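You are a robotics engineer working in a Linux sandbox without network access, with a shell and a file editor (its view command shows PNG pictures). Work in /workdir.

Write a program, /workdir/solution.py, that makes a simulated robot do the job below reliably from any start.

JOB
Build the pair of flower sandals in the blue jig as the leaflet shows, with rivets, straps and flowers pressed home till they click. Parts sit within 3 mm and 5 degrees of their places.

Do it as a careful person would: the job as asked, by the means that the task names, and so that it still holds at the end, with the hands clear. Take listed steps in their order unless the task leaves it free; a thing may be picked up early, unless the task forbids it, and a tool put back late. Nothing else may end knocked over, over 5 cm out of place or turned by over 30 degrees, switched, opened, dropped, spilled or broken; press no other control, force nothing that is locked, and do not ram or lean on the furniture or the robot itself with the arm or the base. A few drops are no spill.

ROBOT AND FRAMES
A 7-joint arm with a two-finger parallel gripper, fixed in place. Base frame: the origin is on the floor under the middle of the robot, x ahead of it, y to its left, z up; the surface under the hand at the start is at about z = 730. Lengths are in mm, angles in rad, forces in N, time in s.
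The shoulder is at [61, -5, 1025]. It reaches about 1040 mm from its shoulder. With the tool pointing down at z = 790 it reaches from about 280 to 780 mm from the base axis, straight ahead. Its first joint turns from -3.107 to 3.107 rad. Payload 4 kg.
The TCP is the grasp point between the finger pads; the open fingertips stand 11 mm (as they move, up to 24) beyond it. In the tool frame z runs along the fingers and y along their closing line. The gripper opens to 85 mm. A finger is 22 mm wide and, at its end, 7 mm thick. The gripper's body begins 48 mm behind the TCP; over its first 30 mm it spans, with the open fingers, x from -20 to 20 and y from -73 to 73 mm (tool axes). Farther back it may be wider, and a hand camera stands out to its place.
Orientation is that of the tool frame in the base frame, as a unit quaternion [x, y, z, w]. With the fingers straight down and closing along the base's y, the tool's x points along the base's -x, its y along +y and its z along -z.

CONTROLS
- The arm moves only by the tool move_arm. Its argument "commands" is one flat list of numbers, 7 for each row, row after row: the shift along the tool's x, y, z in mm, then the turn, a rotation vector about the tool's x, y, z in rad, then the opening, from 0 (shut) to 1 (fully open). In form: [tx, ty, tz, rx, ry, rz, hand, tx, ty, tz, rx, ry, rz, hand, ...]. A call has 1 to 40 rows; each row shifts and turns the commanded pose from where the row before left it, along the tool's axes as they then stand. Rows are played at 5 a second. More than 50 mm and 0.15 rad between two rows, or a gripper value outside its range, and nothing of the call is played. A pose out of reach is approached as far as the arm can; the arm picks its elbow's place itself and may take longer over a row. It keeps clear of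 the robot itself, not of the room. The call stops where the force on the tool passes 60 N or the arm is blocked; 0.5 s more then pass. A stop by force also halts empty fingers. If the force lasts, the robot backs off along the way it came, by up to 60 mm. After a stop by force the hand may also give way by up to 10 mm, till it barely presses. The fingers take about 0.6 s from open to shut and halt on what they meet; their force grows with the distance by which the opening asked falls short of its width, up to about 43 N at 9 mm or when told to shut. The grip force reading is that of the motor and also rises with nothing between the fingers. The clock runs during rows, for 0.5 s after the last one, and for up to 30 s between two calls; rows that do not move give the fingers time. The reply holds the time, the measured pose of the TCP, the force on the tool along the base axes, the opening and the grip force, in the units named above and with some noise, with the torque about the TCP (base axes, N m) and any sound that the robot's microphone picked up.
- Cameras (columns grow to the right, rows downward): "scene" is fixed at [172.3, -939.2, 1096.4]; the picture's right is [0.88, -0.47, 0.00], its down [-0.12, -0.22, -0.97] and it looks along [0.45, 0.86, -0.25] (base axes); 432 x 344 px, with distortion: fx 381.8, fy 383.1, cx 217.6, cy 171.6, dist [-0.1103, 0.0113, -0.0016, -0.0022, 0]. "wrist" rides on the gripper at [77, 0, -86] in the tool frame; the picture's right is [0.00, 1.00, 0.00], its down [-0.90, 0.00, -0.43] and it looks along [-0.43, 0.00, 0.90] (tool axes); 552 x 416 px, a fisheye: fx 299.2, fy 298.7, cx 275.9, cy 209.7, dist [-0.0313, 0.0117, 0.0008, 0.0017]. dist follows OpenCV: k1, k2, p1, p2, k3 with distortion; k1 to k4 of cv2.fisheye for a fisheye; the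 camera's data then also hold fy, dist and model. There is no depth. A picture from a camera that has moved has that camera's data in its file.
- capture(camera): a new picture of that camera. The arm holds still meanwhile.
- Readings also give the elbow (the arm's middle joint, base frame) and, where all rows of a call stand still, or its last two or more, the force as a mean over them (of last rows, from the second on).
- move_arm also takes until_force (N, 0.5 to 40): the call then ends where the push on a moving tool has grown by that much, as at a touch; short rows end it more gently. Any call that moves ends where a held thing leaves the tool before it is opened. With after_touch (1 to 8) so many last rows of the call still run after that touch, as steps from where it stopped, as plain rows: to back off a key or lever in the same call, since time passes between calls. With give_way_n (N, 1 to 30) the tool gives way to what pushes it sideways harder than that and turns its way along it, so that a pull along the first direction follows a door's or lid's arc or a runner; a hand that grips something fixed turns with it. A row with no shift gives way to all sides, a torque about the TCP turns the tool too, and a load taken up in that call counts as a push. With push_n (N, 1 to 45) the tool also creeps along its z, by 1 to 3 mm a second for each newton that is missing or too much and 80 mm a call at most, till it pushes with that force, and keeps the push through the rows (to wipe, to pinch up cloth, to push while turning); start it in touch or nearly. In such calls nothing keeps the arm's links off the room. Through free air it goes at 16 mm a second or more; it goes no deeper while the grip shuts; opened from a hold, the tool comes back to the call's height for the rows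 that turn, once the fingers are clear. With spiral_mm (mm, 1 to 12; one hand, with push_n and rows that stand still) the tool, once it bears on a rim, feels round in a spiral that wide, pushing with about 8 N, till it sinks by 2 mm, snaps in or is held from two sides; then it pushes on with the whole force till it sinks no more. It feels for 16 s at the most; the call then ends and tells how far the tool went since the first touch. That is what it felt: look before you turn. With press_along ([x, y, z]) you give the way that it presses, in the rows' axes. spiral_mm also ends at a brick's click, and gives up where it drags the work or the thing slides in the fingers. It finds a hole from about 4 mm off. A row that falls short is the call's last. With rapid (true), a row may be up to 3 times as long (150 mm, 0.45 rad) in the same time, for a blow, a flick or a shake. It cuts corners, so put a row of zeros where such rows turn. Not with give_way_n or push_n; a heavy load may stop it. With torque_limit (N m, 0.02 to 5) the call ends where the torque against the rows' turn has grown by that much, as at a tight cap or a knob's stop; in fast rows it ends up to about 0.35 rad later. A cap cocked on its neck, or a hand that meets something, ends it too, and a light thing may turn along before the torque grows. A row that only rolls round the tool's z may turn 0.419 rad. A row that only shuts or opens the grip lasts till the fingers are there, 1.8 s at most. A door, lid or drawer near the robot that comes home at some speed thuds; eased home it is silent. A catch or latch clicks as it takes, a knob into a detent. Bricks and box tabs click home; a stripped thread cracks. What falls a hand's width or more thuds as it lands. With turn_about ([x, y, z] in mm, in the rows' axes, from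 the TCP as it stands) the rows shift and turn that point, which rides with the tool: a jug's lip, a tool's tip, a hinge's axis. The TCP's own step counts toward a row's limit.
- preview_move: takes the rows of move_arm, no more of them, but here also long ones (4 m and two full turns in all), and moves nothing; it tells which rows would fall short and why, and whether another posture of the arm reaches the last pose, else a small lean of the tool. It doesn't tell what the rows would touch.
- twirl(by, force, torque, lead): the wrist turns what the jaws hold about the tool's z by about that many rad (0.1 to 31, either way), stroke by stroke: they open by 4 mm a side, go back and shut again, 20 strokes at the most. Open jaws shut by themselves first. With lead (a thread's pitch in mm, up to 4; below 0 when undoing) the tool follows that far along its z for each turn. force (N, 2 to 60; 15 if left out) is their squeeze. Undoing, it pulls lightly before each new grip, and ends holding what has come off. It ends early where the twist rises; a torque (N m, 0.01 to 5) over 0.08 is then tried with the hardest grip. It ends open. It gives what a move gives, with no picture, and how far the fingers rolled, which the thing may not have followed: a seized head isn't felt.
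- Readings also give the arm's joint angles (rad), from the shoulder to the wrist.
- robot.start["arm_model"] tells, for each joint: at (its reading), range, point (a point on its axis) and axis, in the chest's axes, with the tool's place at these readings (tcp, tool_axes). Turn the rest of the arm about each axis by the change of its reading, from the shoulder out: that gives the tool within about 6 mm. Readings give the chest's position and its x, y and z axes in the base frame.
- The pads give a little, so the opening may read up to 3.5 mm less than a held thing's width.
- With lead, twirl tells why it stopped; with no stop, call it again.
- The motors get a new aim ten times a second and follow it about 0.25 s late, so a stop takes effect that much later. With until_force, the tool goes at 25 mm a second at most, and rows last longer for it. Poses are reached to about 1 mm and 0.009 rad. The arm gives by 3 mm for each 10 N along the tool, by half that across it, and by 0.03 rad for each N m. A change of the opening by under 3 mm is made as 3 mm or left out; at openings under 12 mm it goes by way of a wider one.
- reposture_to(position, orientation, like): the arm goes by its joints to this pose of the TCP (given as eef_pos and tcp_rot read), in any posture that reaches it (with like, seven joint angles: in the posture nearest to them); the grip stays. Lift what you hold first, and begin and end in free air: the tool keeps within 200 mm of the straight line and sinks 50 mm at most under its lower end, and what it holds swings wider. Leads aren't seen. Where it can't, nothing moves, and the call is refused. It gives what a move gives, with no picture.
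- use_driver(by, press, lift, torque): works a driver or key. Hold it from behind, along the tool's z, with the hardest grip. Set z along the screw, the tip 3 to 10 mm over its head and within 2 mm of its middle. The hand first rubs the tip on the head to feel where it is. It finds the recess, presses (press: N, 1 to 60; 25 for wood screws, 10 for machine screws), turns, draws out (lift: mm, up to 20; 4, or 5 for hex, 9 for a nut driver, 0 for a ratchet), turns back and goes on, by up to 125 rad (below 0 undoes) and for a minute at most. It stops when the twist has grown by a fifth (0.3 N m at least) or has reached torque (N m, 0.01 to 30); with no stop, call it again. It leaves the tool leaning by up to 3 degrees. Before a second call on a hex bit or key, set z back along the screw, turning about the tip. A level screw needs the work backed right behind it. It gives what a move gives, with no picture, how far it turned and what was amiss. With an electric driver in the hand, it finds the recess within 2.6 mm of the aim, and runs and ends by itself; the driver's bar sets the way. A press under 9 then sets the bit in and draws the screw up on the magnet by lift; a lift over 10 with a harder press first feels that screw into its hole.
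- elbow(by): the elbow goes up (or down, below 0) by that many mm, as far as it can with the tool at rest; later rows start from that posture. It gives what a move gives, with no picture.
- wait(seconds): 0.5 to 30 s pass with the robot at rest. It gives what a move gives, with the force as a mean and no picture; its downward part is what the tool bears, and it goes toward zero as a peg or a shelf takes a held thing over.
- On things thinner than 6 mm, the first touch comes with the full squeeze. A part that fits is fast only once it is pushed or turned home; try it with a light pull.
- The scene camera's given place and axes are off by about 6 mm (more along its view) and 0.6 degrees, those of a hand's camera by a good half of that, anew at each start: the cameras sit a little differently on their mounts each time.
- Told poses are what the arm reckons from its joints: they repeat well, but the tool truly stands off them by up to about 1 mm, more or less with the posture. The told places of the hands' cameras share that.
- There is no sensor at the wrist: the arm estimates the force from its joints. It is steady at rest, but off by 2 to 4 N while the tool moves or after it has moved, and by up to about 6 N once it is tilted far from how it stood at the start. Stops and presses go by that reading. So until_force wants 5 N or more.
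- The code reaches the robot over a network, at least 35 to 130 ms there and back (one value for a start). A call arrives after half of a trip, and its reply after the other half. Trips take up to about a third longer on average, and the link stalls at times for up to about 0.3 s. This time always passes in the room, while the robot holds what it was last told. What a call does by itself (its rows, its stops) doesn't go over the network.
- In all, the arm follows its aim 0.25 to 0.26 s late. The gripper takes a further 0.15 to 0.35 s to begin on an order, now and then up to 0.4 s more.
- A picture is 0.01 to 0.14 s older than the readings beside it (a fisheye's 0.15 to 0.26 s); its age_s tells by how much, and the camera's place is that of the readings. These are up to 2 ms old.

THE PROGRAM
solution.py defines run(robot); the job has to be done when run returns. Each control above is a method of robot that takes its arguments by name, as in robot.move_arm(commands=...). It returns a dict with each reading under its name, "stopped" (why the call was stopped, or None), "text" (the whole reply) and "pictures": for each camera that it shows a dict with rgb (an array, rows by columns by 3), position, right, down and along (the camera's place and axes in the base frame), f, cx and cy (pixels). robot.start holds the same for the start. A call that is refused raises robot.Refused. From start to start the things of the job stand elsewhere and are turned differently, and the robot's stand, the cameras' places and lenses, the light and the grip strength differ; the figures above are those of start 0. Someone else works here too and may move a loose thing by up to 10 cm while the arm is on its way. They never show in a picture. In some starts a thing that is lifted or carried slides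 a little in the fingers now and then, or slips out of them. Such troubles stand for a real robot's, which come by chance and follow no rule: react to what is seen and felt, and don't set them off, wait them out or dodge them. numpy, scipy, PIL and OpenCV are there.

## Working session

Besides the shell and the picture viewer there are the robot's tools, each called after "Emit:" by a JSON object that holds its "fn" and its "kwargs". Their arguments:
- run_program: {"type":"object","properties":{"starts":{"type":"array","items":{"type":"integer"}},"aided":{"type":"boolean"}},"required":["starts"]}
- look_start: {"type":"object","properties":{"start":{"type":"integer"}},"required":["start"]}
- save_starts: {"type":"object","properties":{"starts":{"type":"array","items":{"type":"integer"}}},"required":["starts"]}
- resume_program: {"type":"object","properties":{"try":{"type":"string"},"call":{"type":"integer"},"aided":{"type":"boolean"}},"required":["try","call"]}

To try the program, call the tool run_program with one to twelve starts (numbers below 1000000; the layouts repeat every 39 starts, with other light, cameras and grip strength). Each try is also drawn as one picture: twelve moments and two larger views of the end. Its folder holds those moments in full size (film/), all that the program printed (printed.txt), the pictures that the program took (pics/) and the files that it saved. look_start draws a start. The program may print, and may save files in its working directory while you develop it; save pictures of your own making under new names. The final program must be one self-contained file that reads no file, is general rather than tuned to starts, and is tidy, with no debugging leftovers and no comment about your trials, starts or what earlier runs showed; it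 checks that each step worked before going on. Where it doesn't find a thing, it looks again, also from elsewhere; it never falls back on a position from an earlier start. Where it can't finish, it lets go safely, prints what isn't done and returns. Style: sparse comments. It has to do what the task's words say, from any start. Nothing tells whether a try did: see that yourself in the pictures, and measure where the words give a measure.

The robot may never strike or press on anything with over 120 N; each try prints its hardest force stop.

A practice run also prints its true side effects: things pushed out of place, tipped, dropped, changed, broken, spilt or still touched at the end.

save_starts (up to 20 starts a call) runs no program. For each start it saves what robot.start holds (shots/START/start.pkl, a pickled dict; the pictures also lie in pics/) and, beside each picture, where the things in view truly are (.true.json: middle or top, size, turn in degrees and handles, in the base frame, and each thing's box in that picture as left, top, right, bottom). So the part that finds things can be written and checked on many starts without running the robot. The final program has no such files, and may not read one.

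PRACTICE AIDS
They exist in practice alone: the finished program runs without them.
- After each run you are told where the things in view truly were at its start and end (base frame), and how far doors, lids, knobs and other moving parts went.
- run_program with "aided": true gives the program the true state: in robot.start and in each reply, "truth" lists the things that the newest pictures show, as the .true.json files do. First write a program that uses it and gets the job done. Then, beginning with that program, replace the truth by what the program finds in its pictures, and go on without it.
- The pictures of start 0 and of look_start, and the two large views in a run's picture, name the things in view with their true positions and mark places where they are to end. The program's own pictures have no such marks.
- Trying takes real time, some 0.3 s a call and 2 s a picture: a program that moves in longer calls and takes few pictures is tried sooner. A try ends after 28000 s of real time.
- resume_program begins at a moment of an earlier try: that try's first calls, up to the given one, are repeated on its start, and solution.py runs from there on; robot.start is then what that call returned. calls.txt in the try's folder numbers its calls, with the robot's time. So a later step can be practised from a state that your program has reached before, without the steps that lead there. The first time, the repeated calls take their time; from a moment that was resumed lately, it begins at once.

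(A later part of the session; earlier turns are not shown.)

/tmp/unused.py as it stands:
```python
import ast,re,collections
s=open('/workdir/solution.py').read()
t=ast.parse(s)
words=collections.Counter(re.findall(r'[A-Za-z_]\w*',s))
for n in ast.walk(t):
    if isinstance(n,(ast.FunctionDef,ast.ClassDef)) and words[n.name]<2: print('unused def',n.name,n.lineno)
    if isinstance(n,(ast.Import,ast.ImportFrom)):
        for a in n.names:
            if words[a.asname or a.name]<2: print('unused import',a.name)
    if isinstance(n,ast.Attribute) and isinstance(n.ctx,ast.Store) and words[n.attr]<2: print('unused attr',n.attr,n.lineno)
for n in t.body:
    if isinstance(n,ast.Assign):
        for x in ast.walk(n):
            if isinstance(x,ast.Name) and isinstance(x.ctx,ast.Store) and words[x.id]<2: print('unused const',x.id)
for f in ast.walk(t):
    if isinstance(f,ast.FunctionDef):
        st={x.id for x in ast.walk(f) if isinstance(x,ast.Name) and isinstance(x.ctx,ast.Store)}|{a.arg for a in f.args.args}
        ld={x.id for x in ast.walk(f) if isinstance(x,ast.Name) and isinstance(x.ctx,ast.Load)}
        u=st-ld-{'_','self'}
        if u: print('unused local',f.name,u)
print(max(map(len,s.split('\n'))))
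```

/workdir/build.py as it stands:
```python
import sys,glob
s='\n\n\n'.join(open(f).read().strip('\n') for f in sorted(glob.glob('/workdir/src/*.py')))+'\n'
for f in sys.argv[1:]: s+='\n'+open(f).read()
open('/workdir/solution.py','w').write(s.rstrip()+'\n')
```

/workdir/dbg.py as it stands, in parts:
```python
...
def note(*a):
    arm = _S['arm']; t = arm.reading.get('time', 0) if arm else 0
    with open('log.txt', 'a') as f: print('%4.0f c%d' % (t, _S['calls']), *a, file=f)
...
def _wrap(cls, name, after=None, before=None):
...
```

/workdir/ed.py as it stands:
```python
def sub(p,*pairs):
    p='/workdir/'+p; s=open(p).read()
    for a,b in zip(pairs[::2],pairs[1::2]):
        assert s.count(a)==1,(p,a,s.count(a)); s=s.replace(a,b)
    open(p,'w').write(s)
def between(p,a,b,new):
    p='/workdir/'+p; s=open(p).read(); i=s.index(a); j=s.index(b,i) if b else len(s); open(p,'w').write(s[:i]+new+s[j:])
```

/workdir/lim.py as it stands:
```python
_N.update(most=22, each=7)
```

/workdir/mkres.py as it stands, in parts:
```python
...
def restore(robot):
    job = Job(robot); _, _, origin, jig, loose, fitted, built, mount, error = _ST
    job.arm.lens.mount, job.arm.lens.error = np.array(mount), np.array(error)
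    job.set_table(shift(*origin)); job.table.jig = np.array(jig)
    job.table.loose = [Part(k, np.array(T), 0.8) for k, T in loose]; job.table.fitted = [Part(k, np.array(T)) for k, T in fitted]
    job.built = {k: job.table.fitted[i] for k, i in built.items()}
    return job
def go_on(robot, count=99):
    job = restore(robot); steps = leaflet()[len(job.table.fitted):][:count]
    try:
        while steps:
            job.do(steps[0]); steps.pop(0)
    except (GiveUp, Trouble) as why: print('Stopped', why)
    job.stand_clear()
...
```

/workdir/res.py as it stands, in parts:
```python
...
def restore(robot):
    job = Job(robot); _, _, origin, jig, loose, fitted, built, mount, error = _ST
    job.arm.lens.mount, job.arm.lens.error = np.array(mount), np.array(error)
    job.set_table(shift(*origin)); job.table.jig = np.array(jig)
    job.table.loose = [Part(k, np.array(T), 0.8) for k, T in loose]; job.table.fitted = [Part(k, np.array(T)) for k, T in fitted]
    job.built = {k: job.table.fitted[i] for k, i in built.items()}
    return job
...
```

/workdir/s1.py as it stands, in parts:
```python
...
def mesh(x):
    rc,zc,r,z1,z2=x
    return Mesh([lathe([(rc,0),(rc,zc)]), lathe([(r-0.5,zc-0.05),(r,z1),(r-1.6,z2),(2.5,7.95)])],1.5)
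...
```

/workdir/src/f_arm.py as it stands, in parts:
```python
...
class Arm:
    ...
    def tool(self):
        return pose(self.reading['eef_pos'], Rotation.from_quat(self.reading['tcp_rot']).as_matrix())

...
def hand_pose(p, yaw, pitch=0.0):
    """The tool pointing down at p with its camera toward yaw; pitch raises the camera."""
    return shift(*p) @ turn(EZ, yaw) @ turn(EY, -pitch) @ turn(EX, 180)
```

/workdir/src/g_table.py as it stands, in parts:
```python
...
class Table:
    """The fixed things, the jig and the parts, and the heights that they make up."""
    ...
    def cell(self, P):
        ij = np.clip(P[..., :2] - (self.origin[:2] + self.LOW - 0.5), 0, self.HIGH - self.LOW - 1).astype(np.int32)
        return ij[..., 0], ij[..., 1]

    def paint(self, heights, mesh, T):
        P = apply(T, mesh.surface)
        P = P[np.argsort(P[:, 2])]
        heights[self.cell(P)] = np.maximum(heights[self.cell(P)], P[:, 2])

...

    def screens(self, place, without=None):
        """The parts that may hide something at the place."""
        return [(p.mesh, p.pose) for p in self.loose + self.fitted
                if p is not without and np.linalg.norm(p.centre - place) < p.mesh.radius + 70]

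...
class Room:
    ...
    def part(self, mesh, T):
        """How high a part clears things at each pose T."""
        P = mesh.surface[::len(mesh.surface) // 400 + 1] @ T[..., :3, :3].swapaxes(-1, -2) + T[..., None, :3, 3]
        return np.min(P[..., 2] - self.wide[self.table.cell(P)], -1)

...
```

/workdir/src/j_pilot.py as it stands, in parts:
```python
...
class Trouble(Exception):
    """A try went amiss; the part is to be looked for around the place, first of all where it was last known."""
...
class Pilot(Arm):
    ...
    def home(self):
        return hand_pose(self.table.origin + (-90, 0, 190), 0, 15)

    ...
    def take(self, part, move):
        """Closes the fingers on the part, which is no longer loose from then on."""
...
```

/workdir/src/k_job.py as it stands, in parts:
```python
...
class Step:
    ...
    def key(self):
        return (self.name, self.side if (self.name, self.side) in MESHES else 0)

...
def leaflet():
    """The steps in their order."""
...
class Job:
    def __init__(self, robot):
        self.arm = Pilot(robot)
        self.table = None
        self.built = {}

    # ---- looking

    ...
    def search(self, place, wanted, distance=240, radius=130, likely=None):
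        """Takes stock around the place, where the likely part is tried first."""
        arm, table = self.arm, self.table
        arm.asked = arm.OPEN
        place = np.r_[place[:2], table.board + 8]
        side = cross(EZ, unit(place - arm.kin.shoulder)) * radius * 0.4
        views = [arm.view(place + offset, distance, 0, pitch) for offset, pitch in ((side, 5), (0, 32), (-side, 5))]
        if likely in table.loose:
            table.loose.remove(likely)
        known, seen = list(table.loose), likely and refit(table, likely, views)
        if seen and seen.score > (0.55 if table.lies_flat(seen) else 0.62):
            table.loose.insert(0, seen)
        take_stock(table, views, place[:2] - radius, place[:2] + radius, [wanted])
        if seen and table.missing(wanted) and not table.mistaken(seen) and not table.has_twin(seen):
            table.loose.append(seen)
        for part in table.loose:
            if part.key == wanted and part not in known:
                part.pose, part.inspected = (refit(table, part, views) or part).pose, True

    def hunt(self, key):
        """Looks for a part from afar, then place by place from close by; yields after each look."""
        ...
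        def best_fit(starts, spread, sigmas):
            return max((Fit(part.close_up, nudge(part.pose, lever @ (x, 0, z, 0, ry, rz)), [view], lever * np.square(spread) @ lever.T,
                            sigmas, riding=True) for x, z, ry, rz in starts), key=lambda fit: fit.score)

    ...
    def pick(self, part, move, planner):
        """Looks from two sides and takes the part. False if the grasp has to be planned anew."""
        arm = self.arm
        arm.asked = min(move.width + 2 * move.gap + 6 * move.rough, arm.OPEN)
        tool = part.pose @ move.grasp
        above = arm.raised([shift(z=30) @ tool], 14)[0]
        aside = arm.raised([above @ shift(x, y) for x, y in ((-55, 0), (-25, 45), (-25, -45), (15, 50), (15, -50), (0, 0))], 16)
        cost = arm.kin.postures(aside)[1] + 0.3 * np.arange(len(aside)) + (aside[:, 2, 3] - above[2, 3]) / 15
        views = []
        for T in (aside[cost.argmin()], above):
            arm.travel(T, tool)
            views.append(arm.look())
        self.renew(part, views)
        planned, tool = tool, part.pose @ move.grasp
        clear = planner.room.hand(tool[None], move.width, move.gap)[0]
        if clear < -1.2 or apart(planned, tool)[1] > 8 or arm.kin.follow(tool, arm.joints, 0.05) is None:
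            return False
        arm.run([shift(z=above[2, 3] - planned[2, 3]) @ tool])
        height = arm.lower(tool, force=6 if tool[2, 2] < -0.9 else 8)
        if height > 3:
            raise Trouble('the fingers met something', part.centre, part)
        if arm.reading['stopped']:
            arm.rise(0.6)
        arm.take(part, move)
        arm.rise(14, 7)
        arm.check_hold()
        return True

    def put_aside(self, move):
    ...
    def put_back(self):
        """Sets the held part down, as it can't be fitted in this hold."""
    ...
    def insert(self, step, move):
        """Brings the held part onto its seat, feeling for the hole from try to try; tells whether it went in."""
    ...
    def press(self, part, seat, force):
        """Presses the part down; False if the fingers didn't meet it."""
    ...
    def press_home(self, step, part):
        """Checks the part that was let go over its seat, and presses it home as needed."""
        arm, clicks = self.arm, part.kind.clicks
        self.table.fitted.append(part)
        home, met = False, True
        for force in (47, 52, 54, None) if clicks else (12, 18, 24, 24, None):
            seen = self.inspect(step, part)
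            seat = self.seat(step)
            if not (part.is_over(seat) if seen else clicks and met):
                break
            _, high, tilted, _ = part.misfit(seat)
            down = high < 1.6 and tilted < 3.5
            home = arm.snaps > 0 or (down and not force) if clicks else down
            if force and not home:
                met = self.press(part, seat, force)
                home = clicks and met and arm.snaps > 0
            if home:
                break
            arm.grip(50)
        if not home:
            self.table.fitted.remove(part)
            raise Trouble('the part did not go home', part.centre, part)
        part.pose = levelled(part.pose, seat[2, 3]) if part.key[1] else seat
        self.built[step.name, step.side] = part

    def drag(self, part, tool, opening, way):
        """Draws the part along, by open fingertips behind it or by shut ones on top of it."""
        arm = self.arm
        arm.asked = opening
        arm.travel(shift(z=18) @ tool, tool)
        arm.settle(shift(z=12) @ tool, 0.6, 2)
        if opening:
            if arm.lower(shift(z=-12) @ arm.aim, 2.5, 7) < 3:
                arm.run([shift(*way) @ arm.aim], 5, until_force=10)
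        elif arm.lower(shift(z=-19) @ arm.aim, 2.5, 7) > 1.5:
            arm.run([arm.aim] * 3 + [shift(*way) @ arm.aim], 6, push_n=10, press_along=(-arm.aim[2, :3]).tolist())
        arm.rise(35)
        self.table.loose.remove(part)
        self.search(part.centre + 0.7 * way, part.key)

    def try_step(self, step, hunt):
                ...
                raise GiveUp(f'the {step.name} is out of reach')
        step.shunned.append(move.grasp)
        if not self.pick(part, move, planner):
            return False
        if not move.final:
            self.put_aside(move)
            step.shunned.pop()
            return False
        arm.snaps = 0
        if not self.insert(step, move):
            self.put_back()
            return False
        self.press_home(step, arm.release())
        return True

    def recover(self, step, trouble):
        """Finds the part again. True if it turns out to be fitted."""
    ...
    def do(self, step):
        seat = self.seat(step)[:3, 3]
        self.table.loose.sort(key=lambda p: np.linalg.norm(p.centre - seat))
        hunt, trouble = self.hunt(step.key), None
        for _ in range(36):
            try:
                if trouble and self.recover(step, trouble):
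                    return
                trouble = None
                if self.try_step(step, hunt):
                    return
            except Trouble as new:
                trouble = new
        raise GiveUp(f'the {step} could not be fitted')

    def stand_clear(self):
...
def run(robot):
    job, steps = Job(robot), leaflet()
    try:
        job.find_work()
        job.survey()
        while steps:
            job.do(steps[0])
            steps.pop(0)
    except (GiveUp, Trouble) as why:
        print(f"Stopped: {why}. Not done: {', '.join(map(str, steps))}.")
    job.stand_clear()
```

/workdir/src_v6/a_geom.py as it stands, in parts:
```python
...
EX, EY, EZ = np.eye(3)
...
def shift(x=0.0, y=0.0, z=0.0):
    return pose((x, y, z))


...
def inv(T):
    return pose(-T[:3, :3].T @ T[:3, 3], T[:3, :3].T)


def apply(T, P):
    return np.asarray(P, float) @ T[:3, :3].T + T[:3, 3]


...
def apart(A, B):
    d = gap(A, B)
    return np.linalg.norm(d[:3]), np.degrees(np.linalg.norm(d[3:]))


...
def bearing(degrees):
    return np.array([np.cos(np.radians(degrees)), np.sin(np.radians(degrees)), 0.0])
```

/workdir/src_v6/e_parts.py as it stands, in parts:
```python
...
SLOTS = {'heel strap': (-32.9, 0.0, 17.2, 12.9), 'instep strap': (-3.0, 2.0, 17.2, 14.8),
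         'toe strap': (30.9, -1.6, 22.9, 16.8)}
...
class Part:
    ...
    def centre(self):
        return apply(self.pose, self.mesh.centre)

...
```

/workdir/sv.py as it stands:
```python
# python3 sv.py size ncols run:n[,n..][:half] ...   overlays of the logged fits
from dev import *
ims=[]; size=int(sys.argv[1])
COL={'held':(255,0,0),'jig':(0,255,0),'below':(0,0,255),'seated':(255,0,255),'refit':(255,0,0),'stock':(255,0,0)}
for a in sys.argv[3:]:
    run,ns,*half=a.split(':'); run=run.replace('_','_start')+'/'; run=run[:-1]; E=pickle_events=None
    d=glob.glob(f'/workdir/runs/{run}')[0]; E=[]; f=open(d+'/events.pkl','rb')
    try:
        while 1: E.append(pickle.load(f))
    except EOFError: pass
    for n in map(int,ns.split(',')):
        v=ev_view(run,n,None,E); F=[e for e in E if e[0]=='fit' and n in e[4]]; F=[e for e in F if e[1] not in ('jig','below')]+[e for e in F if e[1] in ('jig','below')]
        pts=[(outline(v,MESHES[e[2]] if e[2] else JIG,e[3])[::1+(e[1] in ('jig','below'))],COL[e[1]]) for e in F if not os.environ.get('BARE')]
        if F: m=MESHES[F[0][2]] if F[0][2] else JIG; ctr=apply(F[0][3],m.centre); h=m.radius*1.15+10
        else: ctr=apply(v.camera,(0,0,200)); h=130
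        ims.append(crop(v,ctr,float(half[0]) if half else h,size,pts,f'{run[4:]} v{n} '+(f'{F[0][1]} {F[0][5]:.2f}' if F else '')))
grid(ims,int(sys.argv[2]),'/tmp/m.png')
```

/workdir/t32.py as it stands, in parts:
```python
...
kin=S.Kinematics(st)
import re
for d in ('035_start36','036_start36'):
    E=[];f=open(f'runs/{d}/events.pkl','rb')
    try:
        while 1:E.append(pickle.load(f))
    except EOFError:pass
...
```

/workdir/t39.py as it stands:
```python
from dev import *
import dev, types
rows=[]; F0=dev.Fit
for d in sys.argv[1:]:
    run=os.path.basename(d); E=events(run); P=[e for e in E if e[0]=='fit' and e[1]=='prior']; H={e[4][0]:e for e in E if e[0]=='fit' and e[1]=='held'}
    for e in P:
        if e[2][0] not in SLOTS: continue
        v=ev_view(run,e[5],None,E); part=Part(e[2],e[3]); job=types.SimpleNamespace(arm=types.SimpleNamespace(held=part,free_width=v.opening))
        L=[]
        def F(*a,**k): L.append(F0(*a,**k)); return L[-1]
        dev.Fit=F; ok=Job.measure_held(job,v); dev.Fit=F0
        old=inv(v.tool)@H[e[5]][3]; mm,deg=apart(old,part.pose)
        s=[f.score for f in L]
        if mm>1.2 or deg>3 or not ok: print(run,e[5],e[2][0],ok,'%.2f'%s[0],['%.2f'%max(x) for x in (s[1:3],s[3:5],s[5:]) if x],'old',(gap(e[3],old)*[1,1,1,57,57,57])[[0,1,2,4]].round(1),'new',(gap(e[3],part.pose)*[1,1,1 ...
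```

```bash
cd /workdir && cat > /tmp/e.py <<'EOF'
import sys; sys.path.insert(0,'/workdir')
from ed import *
between('src/k_job.py','            slides, swivels =','        if fit.score > 0.38','''            slides = [(d * x, d * z, 0, 0) for d in (2.5, 5.5)]
            others = [(0, -4, 0, 0), (5, 0, 0, 0), (-5, 0, 0, 0), (0, 0, 0.2, 0), (0, 0, -0.2, 0)]
            slid = best_fit(slides, [0.7 + 2 * abs(x), 1.2, 2, 0.02, 0.03, 0.04], coarse[1:])
            astray = best_fit(slides + others, [4, 1, 4, 0.03, 0.2, 0.06], coarse)
            fit, _ = max((fit, 0), (slid, 0.08), (astray, 0.1 if part.key[1] else 0.155), key=lambda pair: pair[0].score - pair[1])
''')
EOF
python3 /tmp/e.py; sed -i 's/(s\[1:3\],s\[3:5\],s\[5:\])/(s[-9:-7],s[-7:])/; s/if e\[2\]\[0\] not in SLOTS: continue/if e[2][0] not in SLOTS and not e[2][1]: continue/' t39.py
python3 - <<'EOF'
s=open('/workdir/t39.py').read()
s=s.replace("free_width=v.opening","free_width=FW[run,e[5]]").replace("    for e in P:","""    import re
    for l in open(d+'/log.txt'):
        if m:=re.search(r'grip [\\d.]+ of ([\\d.]+)',l): w=float(m.group(1))
        if m:=re.search(r'held v(\\d+)',l): FW[run,int(m.group(1))]=w
    for e in P:""").replace("rows=[];","rows=[]; FW={};").replace("if mm>1.2 or deg>3 or not ok:","if (mm>1.2 or deg>3 or not ok) and not (e[2][0] in SLOTS and v.tool[2,0]>.6 and apart(e[3],part.pose)[1]<3):")
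open('/workdir/t39.py','w').write(s)
EOF
(timeout 560 python3 t39.py runs/030_* runs/031_* runs/026_* > /tmp/o1 2>&1 &) ; timeout 560 python3 t39.py runs/032_* runs/040_* > /tmp/o2 2>&1; sleep 10; cat /tmp/o1 /tmp/o2 | cut -c1-170
```

```text
030_start23 81 instep strap True 0.41 ['0.46', '0.55'] old [ 6.8  0.6  0.3 18.8] new [-0.2 -0.4 -0.   0.7] pitch -20
031_start23 29 midsole True 0.70 ['0.76', '0.76'] old [-0.1 -0.1  0.2 -0.8] new [-0.1  1.3  0.1 -0.7] pitch -0
031_start23 117 toe strap True 0.38 ['0.57', '0.52'] old [ 1.8 -0.1  3.1  7.8] new [ 0.1 -0.1  2.5 -0.5] pitch -0
032_start42 110 toe strap True 0.30 ['0.50', '0.50'] old [-2.1 -1.3  4.3 -7.5] new [-0.3 -1.5  5.5 -0.2] pitch 1
032_start42 115 toe strap True 0.44 ['0.45', '0.45'] old [ 2.5 -0.2  1.5  8.6] new [ 0.  -0.2  0.   0. ] pitch 10
040_start91 90 toe strap True 0.58 ['0.66', '0.72'] old [2.6 0.4 2.1 9.5] new [0.8 0.4 0.2 4.4] pitch 50
040_start99 102 toe strap True 0.24 ['0.44', '0.44'] old [-12.9  -0.9   7.  -17.8] new [-0.6 -1.3  3.7 -0.7] pitch 0
```

```bash
cd /workdir && cat > /tmp/e.py <<'EOF'
import sys; sys.path.insert(0,'/workdir')
from ed import *
sub('src/g_table.py','''    def screens(self, place''','''    def roofs(self, without=None):
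        """The heights of the fitted parts that may hang over another."""
        heights = np.zeros_like(self.ground)
        for part in self.fitted:
            if part.kind.clicks and part is not without:
                self.paint(heights, part.mesh, part.pose)
        return cv2.dilate(heights, np.ones((5, 5), np.uint8))

    def way_out(self, part):
        """The least level shift after which nothing fitted hangs over the part."""
        roofs, P = self.roofs(), apply(part.pose, part.mesh.V)
        ways = (length * bearing(a) for length in range(0, 46, 3) for a in range(0, 360, 15))
        return next((way for way in ways if np.all(roofs[self.cell(P + way)] < P[:, 2] + 13)), np.zeros(3))

    def screens(self, place''')
sub('src/k_job.py','''        arm.take(part, move)
''','''        arm.take(part, move)
        way = self.table.way_out(part)
        if way.any():
            arm.run([shift(z=3) @ arm.aim, shift(*way + 3 * EZ) @ arm.aim], 3, until_force=8)
''','''        self.built = {}

''','''        self.built, self.snaps_before = {}, 0

''','''            home = arm.snaps > 0 or (down''','''            home = arm.snaps > self.snaps_before or (down''',
'''met and arm.snaps > 0''','''met and arm.snaps > self.snaps_before''',
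'''        arm.snaps = 0
''','''        self.snaps_before = arm.snaps
''','''    def drag(self''','''    def tighten(self):
        """Presses on the fitted parts again for as long as one of them is not heard to be in."""
        table = self.table
        clicked = [part for part in table.fitted if part.kind.clicks]
        for part in reversed(clicked):
            if self.arm.snaps < len(clicked) and table.roofs(part)[table.cell(part.centre)] < part.centre[2]:
                with contextlib.suppress(Trouble):
                    self.inspect_jig()
                    self.press(part, part.pose, 47)
        self.arm.snaps = len(clicked)

    def drag(self''','''            job.do(steps[0])
            steps.pop(0)
''','''            job.do(steps[0])
            steps.pop(0)
            job.tighten()
''')
sub('src/k_job.py','''                    self.inspect_jig()
''','')
EOF
python3 /tmp/e.py; sed -i 's/job.do(steps\[0\]); steps.pop(0)/job.do(steps[0]); steps.pop(0); job.tighten()/; s/^    return job$/    job.arm.snaps = job.snaps_before = sum(p.kind.clicks for p in job.table.fitted)\n    return job/' mkres.py; tail -16 mkres.py; grep -n "snaps" src/*.py
```

```text
def restore(robot):
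    job = Job(robot); _, _, origin, jig, loose, fitted, built, mount, error = _ST
    job.arm.lens.mount, job.arm.lens.error = np.array(mount), np.array(error)
    job.set_table(shift(*origin)); job.table.jig = np.array(jig)
    job.table.loose = [Part(k, np.array(T), 0.8) for k, T in loose]; job.table.fitted = [Part(k, np.array(T)) for k, T in fitted]
    job.built = {k: job.table.fitted[i] for k, i in built.items()}
    job.arm.snaps = job.snaps_before = sum(p.kind.clicks for p in job.table.fitted)
    return job
def go_on(robot, count=99):
    job = restore(robot); steps = leaflet()[len(job.table.fitted):][:count]
    try:
        while steps:
            job.do(steps[0]); steps.pop(0); job.tighten()
    except (GiveUp, Trouble) as why: print('Stopped', why)
    job.stand_clear()
''')
src/f_arm.py:81:        self.snaps, self.slipped = 0, False
src/f_arm.py:112:        self.snaps += heard.count('snap') - heard.count('pop')
src/j_pilot.py:140:        inward, snaps = unit((self.kin.shoulder - self.tip)[:2]), self.snaps
src/j_pilot.py:143:            if force[2] > limit - 2.5 or self.snaps > snaps or self.tool[2, 3] < floor:
src/k_job.py:52:        self.built, self.snaps_before = {}, 0
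src/k_job.py:335:            home = arm.snaps > self.snaps_before or (down and not force) if clicks else down
src/k_job.py:338:                home = clicks and met and arm.snaps > self.snaps_before
src/k_job.py:353:            if self.arm.snaps < len(clicked) and table.roofs(part)[table.cell(part.centre)] < part.centre[2]:
src/k_job.py:356:        self.arm.snaps = len(clicked)
src/k_job.py:408:        self.snaps_before = arm.snaps
```

```bash
cd /workdir && cat > /tmp/e.py <<'EOF'
import sys; sys.path.insert(0,'/workdir')
from ed import *
sub('src/k_job.py','< part.centre[2]:','< part.centre[2] + 3:','''        hunt, trouble = self.hunt(step.key), None
''','''        hunt, trouble, self.snaps_before = self.hunt(step.key), None, self.arm.snaps
''')
open('/workdir/dbg.py','a').write('''_wrap(Table, 'way_out', lambda r, b, t, p: r.any() and note('  WAY OUT', r))
_wrap(Job, 'tighten', None, lambda j: j.arm.snaps != sum(p.kind.clicks for p in j.table.fitted) and note(' TIGHTEN', j.arm.snaps))
''')
EOF
python3 /tmp/e.py
python3 mkres.py 040_start99 644; cat > /tmp/c.py <<'EOF'
def custom(robot):
    job = restore(robot); steps = leaflet()[len(job.table.fitted):]
    job.table.loose = [p for p in job.table.loose if p.name != 'toe strap']
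    job.recover(steps[0], Trouble('x', (649, -37, 791)))
    for s in steps:
        job.do(s); job.tighten()
    job.stand_clear()
EOF
python3 build.py dbg.py res.py /tmp/c.py
```

```text
state at call 598 fitted 17
```

Emit:
{"fn": "resume_program", "kwargs": {"try": "040_start99", "call": 644}}

```text
start 99: the program ran to its end; ended at 1010 s after 143 calls; force stops 0; side effects: none; picture: runs/041_start99/film.png
truly, at the start (base frame, mm): left outsole middle [635.0, 175.0, 755.0], turned -90.0 degrees; left midsole middle [635.0, 275.0, 743.0], turned -90.0 degrees; left footbed middle [621.0, 445.0, 743.0], turned -24.0 degrees; heel cushion middle [420.0, 60.0, 749.0], turned -90.0 degrees; right outsole middle [635.0, -165.0, 755.0], turned -90.0 degrees; right midsole middle [669.0, -258.0, 743.0], turned 94.0 degrees; right footbed middle [564.0, -412.0, 743.0], turned -78.0 degrees; heel cushion middle [420.0, -50.0, 749.0], turned -90.0 degrees; sole rivet middle [438.0, -169.0, 743.0], turned -113.0 degrees; sole rivet middle [447.0, 214.0, 743.0], turned -27.0 degrees; toe strap middle [499.0, 138.0, 748.0], turned -17.0 degrees; flower button middle [453.0, 268.0, 745.0], turned -29.0 degrees; instep strap middle [407.0, 252.0, 747.0], turned 104.0 degrees; heel strap middle [534.0, 416.0, 747.0], turned 92.0 degrees; sole rivet middle [427.0, -6.0, 743.0], turned 153.0 degrees; sole rivet middle [497.0, -45.0, 743.0], turned -119.0 degrees
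truly, at the end (base frame, mm): left outsole middle [622.0, 52.0, 769.0], turned -91.0 degrees; left midsole middle [622.0, 53.0, 765.0], turned -91.0 degrees; left footbed middle [622.0, 53.0, 773.0], turned -91.0 degrees; heel cushion middle [582.0, 53.0, 779.0], turned -89.0 degrees; right outsole middle [622.0, -42.0, 769.0], turned -90.0 degrees; right midsole middle [622.0, -42.0, 765.0], turned -90.0 degrees; right footbed middle [622.0, -41.0, 773.0], turned -90.0 degrees; heel cushion middle [581.0, -42.0, 779.0], turned -89.0 degrees; toe strap middle [650.0, 51.0, 788.0], turned -91.0 degrees; flower button middle [650.0, -40.0, 809.0], turned -89.0 degrees; instep strap middle [616.0, 55.0, 792.0], turned 89.0 degrees; heel strap middle [575.0, -42.0, 789.0], turned -90.0 degrees; sole rivet middle [581.0, -42.0, 785.0], turned -175.0 degrees; sole rivet middle [581.0, 53.0, 785.0], turned -117.0 degrees; toe strap middle [650.0, -40.0, 788.0], turned -90.0 degrees; flower button middle [650.0, 51.0, 809.0], turned -150.0 degrees
fitted 20 t 1010 wall 1565 ['x']
```

```bash
cd /workdir && grep -n "WAY OUT\|TIGHTEN\|DETOUR\|leant" runs/041_start99/log.txt; python3 mkres.py 040_start108 682; head -1 res.py | sed 's/^_ST/_ST108/' > /tmp/s108.py; python3 mkres.py 040_start101 592; cat /tmp/s108.py > /tmp/c.py; cat >> /tmp/c.py <<'EOF'
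def custom(robot):
    global _ST
    is108 = robot.start['time'] > 850
    if is108: _ST = _ST108
    job = restore(robot); steps = leaflet()[len(job.table.fitted):]
    if is108:
        job.table.loose = [p for p in job.table.loose if p.name != 'toe strap']
        job.recover(steps[0], Trouble('x', (534, -34, 781)))
    else:
        p = [p for p in job.table.loose if p.name == 'toe strap'][0]; job.table.loose.remove(p)
        job.arm.held = Part(p.key, inv(hand_pose((474.8, -81.6, 762.4), -27, -46)) @ p.pose)
        job.arm.held_width = job.arm.free_width = job.arm.opening; job.arm.asked = job.arm.opening - 4.7
        job.arm.snaps -= 2
        job.put_back()
    for s in steps[:1]:
        job.do(s); job.tighten()
    job.stand_clear()
EOF
python3 build.py dbg.py res.py /tmp/c.py
```

```text
9: 863 c20   WAY OUT [9. 0. 0.]
state at call 670 fitted 17
state at call 578 fitted 17
```

Emit:
{"fn": "resume_program", "kwargs": {"try": "040_start108", "call": 682}}

```text
start 108: the program ran to its end; ended at 1021 s after 88 calls; force stops 0; side effects: none; picture: runs/042_start108/film.png
truly, at the start (base frame, mm): left outsole middle [735.0, 275.0, 755.0], turned -90.0 degrees; left midsole middle [735.0, 375.0, 743.0], turned -90.0 degrees; left footbed middle [642.0, 577.0, 740.0], turned 176.0 degrees; heel cushion middle [520.0, 160.0, 749.0], turned -90.0 degrees; right outsole middle [735.0, -65.0, 755.0], turned -90.0 degrees; right midsole middle [751.0, -169.0, 743.0], turned -85.0 degrees; right footbed middle [684.0, -326.0, 743.0], turned -165.0 degrees; heel cushion middle [520.0, 50.0, 749.0], turned -90.0 degrees; sole rivet middle [558.0, 83.0, 743.0], turned 68.0 degrees; toe strap middle [600.0, 228.0, 748.0], turned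 134.0 degrees; flower button middle [473.0, 126.0, 745.0], turned 57.0 degrees; instep strap middle [462.0, 333.0, 743.0], turned -145.0 degrees; heel strap middle [528.0, 438.0, 747.0], turned -19.0 degrees; sole rivet middle [557.0, -102.0, 743.0], turned -78.0 degrees; sole rivet middle [592.0, 51.0, 743.0], turned 158.0 degrees; toe strap middle [586.0, -40.0, 748.0], turned -141.0 degrees
truly, at the end (base frame, mm): left outsole middle [721.0, 152.0, 769.0], turned -90.0 degrees; left midsole middle [721.0, 153.0, 765.0], turned -91.0 degrees; left footbed middle [721.0, 153.0, 773.0], turned -91.0 degrees; heel cushion middle [681.0, 153.0, 779.0], turned 118.0 degrees; right outsole middle [720.0, 59.0, 769.0], turned -90.0 degrees; right midsole middle [720.0, 59.0, 765.0], turned -90.0 degrees; right footbed middle [720.0, 59.0, 773.0], turned -90.0 degrees; heel cushion middle [680.0, 59.0, 779.0], turned -143.0 degrees; sole rivet middle [680.0, 59.0, 785.0], turned 38.0 degrees; toe strap middle [749.0, 151.0, 788.0], turned 89.0 degrees; flower button middle [473.0, 126.0, 745.0], turned 57.0 degrees; instep strap middle [714.0, 57.0, 792.0], turned -89.0 degrees; heel strap middle [674.0, 154.0, 789.0], turned -91.0 degrees; sole rivet middle [681.0, 153.0, 785.0], turned 119.0 degrees; toe strap middle [748.0, 61.0, 788.0], turned -90.0 degrees; flower button middle [579.0, -152.0, 745.0], turned -95.0 degrees
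fitted 18 t 1021 wall 1464 ['x']
```

Emit:
{"fn": "resume_program", "kwargs": {"try": "040_start101", "call": 592}}

```text
start 101: the program ran to its end; ended at 1019 s after 216 calls; force stops 0; side effects: none; picture: runs/043_start101/film.png
truly, at the start (base frame, mm): left outsole middle [635.0, 225.0, 755.0], turned -90.0 degrees; left midsole middle [635.0, 325.0, 743.0], turned -90.0 degrees; left footbed middle [639.0, 473.0, 743.0], turned -54.0 degrees; heel cushion middle [420.0, 110.0, 749.0], turned -90.0 degrees; right outsole middle [635.0, -115.0, 755.0], turned -90.0 degrees; right midsole middle [635.0, -215.0, 743.0], turned -90.0 degrees; right footbed middle [647.0, -396.0, 742.0], turned -44.0 degrees; heel cushion middle [420.0, 0.0, 749.0], turned -90.0 degrees; sole rivet middle [443.0, 216.0, 743.0], turned -88.0 degrees; sole rivet middle [730.0, 22.0, 743.0], turned -99.0 degrees; toe strap middle [478.0, -12.0, 748.0], turned -57.0 degrees; flower button middle [537.0, 317.0, 745.0], turned 44.0 degrees; instep strap middle [454.0, 319.0, 747.0], turned 146.0 degrees; heel strap middle [511.0, 398.0, 747.0], turned -60.0 degrees; sole rivet middle [445.0, 44.0, 743.0], turned 168.0 degrees; sole rivet middle [427.0, 171.0, 743.0], turned -139.0 degrees
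truly, at the end (base frame, mm): left outsole middle [622.0, 102.0, 769.0], turned -91.0 degrees; left midsole middle [622.0, 102.0, 765.0], turned -91.0 degrees; left footbed middle [621.0, 102.0, 773.0], turned -90.0 degrees; heel cushion middle [581.0, 103.0, 779.0], turned -153.0 degrees; right outsole middle [622.0, 9.0, 769.0], turned -90.0 degrees; right midsole middle [622.0, 9.0, 765.0], turned -90.0 degrees; right footbed middle [622.0, 9.0, 773.0], turned -90.0 degrees; heel cushion middle [581.0, 9.0, 779.0], turned -116.0 degrees; sole rivet middle [581.0, 9.0, 785.0], turned 81.0 degrees; toe strap middle [649.0, 101.0, 788.0], turned -90.0 degrees; flower button middle [537.0, 317.0, 745.0], turned 44.0 degrees; instep strap middle [615.0, 104.0, 792.0], turned -90.0 degrees; heel strap middle [574.0, 102.0, 789.0], turned -90.0 degrees; sole rivet middle [581.0, 103.0, 785.0], turned 108.0 degrees; toe strap middle [649.0, 10.0, 788.0], turned -90.0 degrees; flower button middle [410.0, -42.0, 745.0], turned -174.0 degrees
fitted 18 t 1018 wall 2004 []
```

```bash
cd /workdir; grep -n "WAY OUT\|TIGHTEN\|DETOUR\|leant\|heard\|press\|pick\|PUT" runs/043_start101/log.txt | cut -c1-190; echo; grep -n "pick\|stock\|TROUBLE\|DETOUR\|leant" runs/042_start108/log.txt | cut -c1-190
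```

```text
1: 772 c0  PUT BACK
4: 779 c4  pick ('toe strap', 0) final [ 580.3 -129.9  766.7] yaw 91 pitch 0 w49 g8 -> [648.6  11.4 796.7] yaw 0 pitch 0
37: 843 c62  PUT BACK
39: 850 c66  pick ('toe strap', 0) final [ 604.4 -130.3  768.2] yaw -2 pitch 10 w49 g8 -> [651.3   9.9 798.5] yaw -2 pitch 10
56: 889 c104       ! move_arm ['heard: snap']
58: 891 c106   press 47 met True snaps 8
59: 891 c106  TIGHTEN 8
63: 905 c119   press 47 met True snaps 8
67: 920 c133   press 47 met True snaps 8
71: 935 c147   press 47 met True snaps 8
75: 948 c159   press 47 met True snaps 8
78: 961 c170       ! move_arm ['heard: pop']
80: 963 c172       ! move_arm ['heard: snap']
81: 967 c173   press 47 met True snaps 8
84: 981 c187       ! move_arm ['heard: pop']
86: 982 c188       ! move_arm ['heard: snap']
87: 985 c189   press 47 met True snaps 8
90: 995 c197       ! move_arm ['heard: snap']
92: 997 c199   press 47 met True snaps 9
96:1011 c211   press 47 met True snaps 9

1: 894 c0  TROUBLE x [534 -34 781]
2: 906 c11 stock v1 ('toe strap', 0) gone [] new ["('toe strap', 0) [521. -38. 756.] t150 0.60"] missing []
5: 906 c11  pick ('toe strap', 0) stage [515.9 -41.1 777.5] yaw 21 pitch 31 w49 g8 -> [559.9 -55.9 762.1] yaw -90 pitch -34
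11: 943 c28  pick ('toe strap', 0) stage [560.6 -36.1 761.3] yaw 90 pitch -46 w49 g8 -> [559.9 264.  762. ] yaw -90 pitch 40
17: 971 c45  pick ('toe strap', 0) final [559.1 251.2 766.4] yaw 90 pitch 0 w49 g8 -> [747.   61.8 796.3] yaw -1 pitch 0
```

```bash
cd /workdir && sed -n 1,58p runs/043_start101/log.txt | cut -c1-180; python3 sv.py 380 4 043_101:3,4,5,9,12,13,14,15:42
```

```text
 772 c0  PUT BACK
 777 c2   lower f8 left 8.3 STOP F[-0.9 -1.5 -0.1] xy[ 1.  -0.6] w49.2
 779 c4 == STEP right toe strap q [ 0.1  0.9 -0.1  1.6  0.9  1.  -2.3] wall 1213
 779 c4  pick ('toe strap', 0) final [ 580.3 -129.9  766.7] yaw 91 pitch 0 w49 g8 -> [648.6  11.4 796.7] yaw 0 pitch 0
 789 c10   refit v2 ('toe strap', 0) 0.62 [ 580.5 -128.   739. ] y90.3 t0.0 moved [0.1 1.9 0.1] [-0.   0.  -0.4] 
 792 c12   lower f6 left -0.1  F[-0.6 -1.3  0.6] xy[-0.8  0.7] w65.6
 793 c13   grip 49.2 of 49.1 f21 off [-0.6  0.9 -0. ] [ 0.   0.3 -0.2]
 799 c17   held v3 True 0.49 0.40 0.40 0.42 0.41 0.42 0.41 0.47 0.44 0.42 [-1.  -1.2 -0.3] [ 0.5 -0.4 -0.1] 
 799 c17   work v3 0.65/0.46 [ 0.5 -0.5  0.3] [-0.3 -0.3  0.1] 0.47/0.46 [ 0.9 -0.7 -0.2] [ 0.   0.1 -0.7]
 802 c20   settle [ 0.4 -0.  -0.3] [-0.1 -0.1 -0.2]
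 803 c21   lower f6 left 13.7 STOP F[-0.5 -1.3  1.2] xy[ 1.  -0.1] w49.2
 806 c25   held v4 True 0.53 0.43 0.43 0.44 0.45 0.47 0.44 0.44 0.53 0.43 [ 0.1 -0.2 -0.1] [0.2 0.1 0.3] 
 806 c25   work v4 0.65/0.47 [-0.2  0.2  0.1] [-0.2 -0.2  0. ] 0.50/0.46 [0.1 0.5 0.1] [-0.   0.1 -0.8]
 806 c25   PECK [ 1.  -0.1  9.7] sunk 5.0 -> [-0.2  0. ]
 812 c31   settle [ 0.1 -0.1 -0.1] [-0.3  0.2  0.1]
 813 c32   lower f6 left 10.5 STOP F[0.  0.6 0.3] xy[-0.6  0.3] w49.2
 816 c36   held v5 True 0.52 0.53 0.39 0.48 0.48 0.49 0.48 0.49 0.52 0.43 [ 0.1 -0.1 -0. ] [0.3 0.  0.2] 
 816 c36   work v5 0.64/0.46 [ 0.2 -0.3  0.2] [-0.3 -0.2 -0. ] 0.51/0.46 [ 0.6  0.2 -0.1] [-0.   0.1 -0.4]
 816 c36   PECK [-0.8  0.3  6.5] sunk 5.0 -> [ 0.  -0.2]
 819 c38   settle [-0.2 -0.   0.1] [ 0.4 -0.2  0.1]
 820 c39   lower f6 left 12.1 STOP F[-0.4 -0.6  0.2] xy[0.4 0.3] w49.2
 824 c43   held v6 True 0.53 0.53 0.40 0.48 0.48 0.49 0.48 0.47 0.53 0.42 [ 0.1 -0.1 -0.1] [0.2 0.  0.1] 
 824 c43   work v6 0.65/0.46 [-0.2  0.1  0.3] [-0.3 -0.3 -0. ] 0.53/0.44 [ 0.2  0.1 -0. ] [-0.   0.1 -0.2]
 824 c43   PECK [0.4 0.1 8.1] sunk 5.0 -> [-0.4 -0.6]
 826 c45   settle [ 0.  -0.2 -0.2] [-0.3  0.2  0.1]
 827 c46   lower f6 left 12.7 STOP F[ 0.2 -1.   0.6] xy[ 0.1 -0.5] w49.2
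 830 c50   held v7 True 0.53 0.53 0.41 0.47 0.47 0.48 0.47 0.48 0.53 0.43 [ 0.   0.1 -0. ] [-0.  -0.1 -0.2] 
 830 c50   work v7 0.65/0.46 [0.  0.1 0.3] [-0.3 -0.2  0. ] 0.47/0.45 [ 0.2 -0.2 -0.1] [ 0.   0.  -0.1]
 830 c50   PECK [-0.3 -1.1  8.7] sunk 5.0 -> [0.  0.8]
 834 c54   settle [ 0.2  0.3 -0.1] [ 0.  -0.  -0.1]
 836 c55   lower f6 left 12.2 STOP F[ 1.3 -1.3  0.9] xy[ 0.1 -0.2] w49.2
 839 c59   held v8 True 0.52 0.53 0.40 0.47 0.47 0.48 0.47 0.48 0.53 0.44 [-0.1 -0.1  0. ] [ 0.  -0.1  0.1] 
 839 c59   work v8 0.65/0.46 [0.1 0.  0.3] [-0.3 -0.2  0. ] 0.50/0.45 [-0.1  0.1 -0.1] [-0.   0.1  0. ]
 839 c59   PECK [0.1 0.6 8.2] sunk 5.0 -> [-0.6 -0.4]
 840 c60   settle [-0.2 -0.2 -0.2] [ 0.   0.1 -0.3]
 842 c61   lower f6 left 12.3 STOP F[ 1.4 -0.6  1.6] xy[ 0.4 -0.1] w49.2
 843 c62  PUT BACK
 847 c64   lower f6 left 8.8 STOP F[ 0.9 -0.5  0. ] xy[-0.2 -0.9] w49.2
 850 c66  pick ('toe strap', 0) final [ 604.4 -130.3  768.2] yaw -2 pitch 10 w49 g8 -> [651.3   9.9 798.5] yaw -2 pitch 10
 854 c72   refit v10 ('toe strap', 0) 0.63 [ 605.  -130.3  739.1] y-2.5 t0.0 moved [0.8 0.  0.1] [-0.   0.  -0.4] 
 857 c74   lower f6 left 0.1  F[-1.  -2.  -0.3] xy[0.2 0.6] w65.2
 858 c75   grip 49.2 of 49.1 f21 off [-0.1  0.5  0.1] [-0.1  0.3  0.3]
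 863 c79   held v11 True 0.48 0.48 0.45 0.47 0.47 0.41 0.43 0.34 0.48 0.51 [-0.5 -0.6 -0.1] [-0.1 -0.5 -0.3] 
 863 c79   work v11 0.62/0.47 [0.6 0.1 0.1] [-0.4 -0.2  0.1] 0.54/0.54 [-1.8  0.4  0.1] [0.  0.1 0.1]
 866 c83   settle [0.1 0.4 0.4] [0.2 0.2 0.2]
 868 c84   lower f6 left 11.7 STOP F[ 0.  -1.6  0.2] xy[0.9 0.3] w49.2
 871 c88   held v12 True 0.49 0.48 0.45 0.44 0.44 0.42 0.46 0.38 0.49 0.50 [ 0.1 -0.2  0. ] [-0.2  0.1  0.4] 
 871 c88   work v12 0.64/0.46 [-0.1 -0.1  0.5] [-0.4 -0.2 -0.1] 0.61/0.53 [-0.6  0.1  0.1] [0. 0. 0.]
 871 c88   PECK [0.9 0.3 7.7] sunk 5.0 -> [-0.2  0. ]
 875 c92   settle [-0.2 -0.2  0.4] [0.1 0.2 0.2]
 877 c93   lower f6 left 4.6 STOP F[ 0.2 -1.6  1.6] xy[-0.  -0.2] w49.2
 880 c97   work v13 0.67/0.56 [-0.2  0.1 -0.1] [-0.3 -0.2  0.1] 0.59/0.68 [-0.1 -0.1  0. ] [ 0.   0.1 -0.1]
 880 c97   seated True 0.59/0.90 [0.2 1.6 2.  0.3] 
 885 c100   settle [-0.2  0.3  0.3] [ 0.3  0.1 -0.2]
 887 c101   lower f6 left 8.3 STOP F[-0.6 -2.2  1.5] xy[0.1 0.4] w0.0
 889 c104       ! move_arm ['heard: snap']
 890 c105   pushed [-1.2 -1.4 21.9] height -0.1 then [-0.7 -0.1  3. ] snaps 8 w 0.0 33.9
 891 c106   press 47 met True snaps 8Traceback (most recent call last):
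  File "/workdir/sv.py", line 12, in <module>
    v=ev_view(run,n,None,E); F=[e for e in E if e[0]=='fit' and n in e[4]]; F=[e for e in F if e[1] not in ('jig','below')]+[e for e in F if e[1] in ('jig','below')]
  File "/workdir/dev.py", line 45, in ev_view
    e=[e for e in (E or events(run)) if e[0]=='view' and e[1]==n][0]; v=View.__new__(View)
      ~~~~~~~~~~~~~~~~~~~~~~~~~~~~~~~~~~~~~~~~~~~~~~~~~~~~~~~~~~~^^^
IndexError: list index out of range
```

View /tmp/m.png

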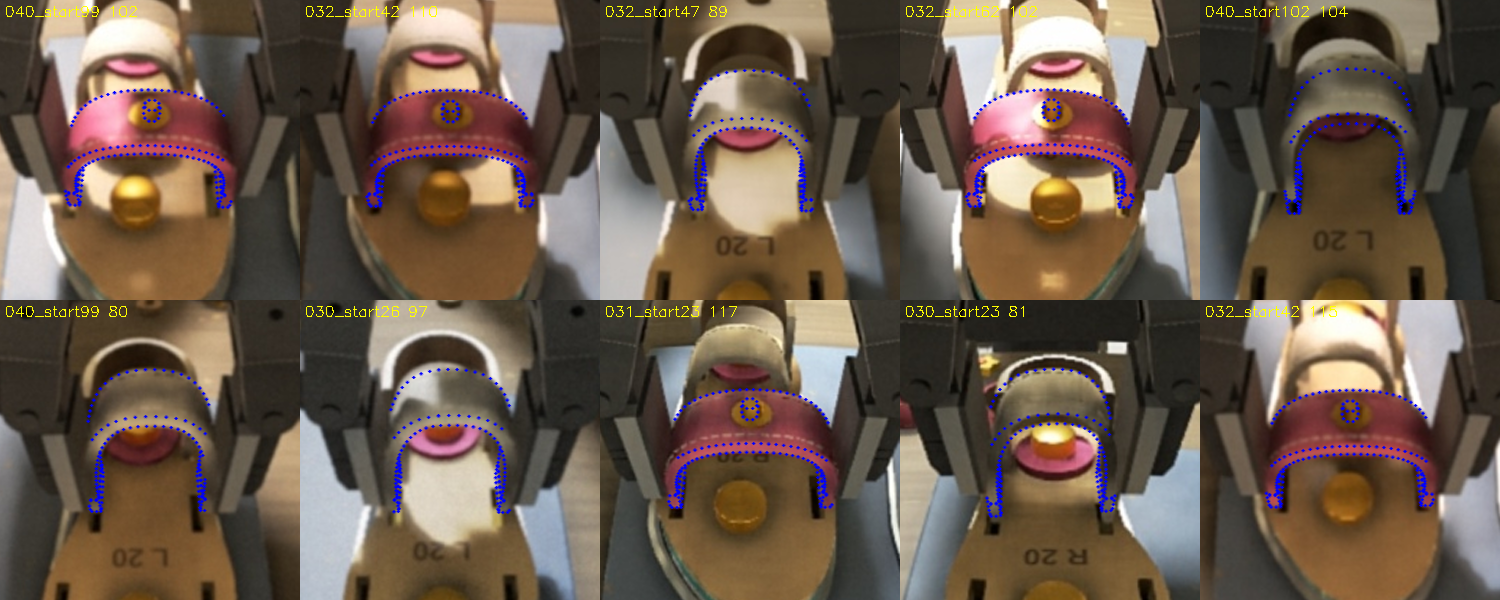

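```bash
cd /workdir && cat > /tmp/e.py <<'EOF'
import sys; sys.path.insert(0,'/workdir')
from ed import *
between('src/k_job.py','    def tighten(self','    def drag(self','''    def tighten(self):
        """Presses on the fitted parts again after one was heard to come out."""
        arm, table = self.arm, self.table
        clicked = [part for part in table.fitted if part.kind.clicks]
        for part in sorted(clicked, key=lambda part: part.kind.clasped):
            if arm.snaps < len(clicked) and table.roofs(part)[table.cell(part.centre)] < part.centre[2] + 3:
                with contextlib.suppress(Trouble):
                    self.press(part, part.pose, 47)
        if arm.snaps < len(clicked):
            print('One part was not heard to click home.')
        arm.snaps = self.snaps_before = max(arm.snaps, len(clicked))

''')
sub('src/k_job.py','''        hunt, trouble, self.snaps_before = self.hunt(step.key), None, self.arm.snaps
''','''        hunt, trouble = self.hunt(step.key), None
''','''        arm, table = self.arm, self.table
        while not (parts''','''        arm, table = self.arm, self.table
        self.tighten()
        while not (parts''','''            steps.pop(0)
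            job.tighten()
''','''            steps.pop(0)
        job.tighten()
''')
EOF
python3 /tmp/e.py; for d in runs/032_* runs/040_*; do awk -v d=$(basename $d) '/== STEP/{if(n>=3) print d, step, n, pb; step=$5" "$6; n=0; pb=0} /PECK/{n++} /PUT BACK/{pb++} END{if(n>=3) print d, step, n, pb}' $d/log.txt; done; cat runs/032_*/log.txt runs/040_*/log.txt | grep -c PECK
```

```text
032_start42 right toe 5 0
032_start47 right cushion 3 0
032_start55 right rivet 5 0
032_start55 left flower 4 0
032_start80 left instep 5 1
040_start101 right toe 21 4
91
```

```bash
cd /workdir && rm -rf src_v7 && cp -r src src_v7 && python3 build.py && python3 /tmp/unused.py; cp solution.py solution_v7_clean.py; python3 build.py dbg.py lim.py && python3 -c "import solution" && df -h /workdir | tail -1
```

```text
unused def __str__ 1663
146
/dev/vda        252G  5.1G   77G   7% /
```

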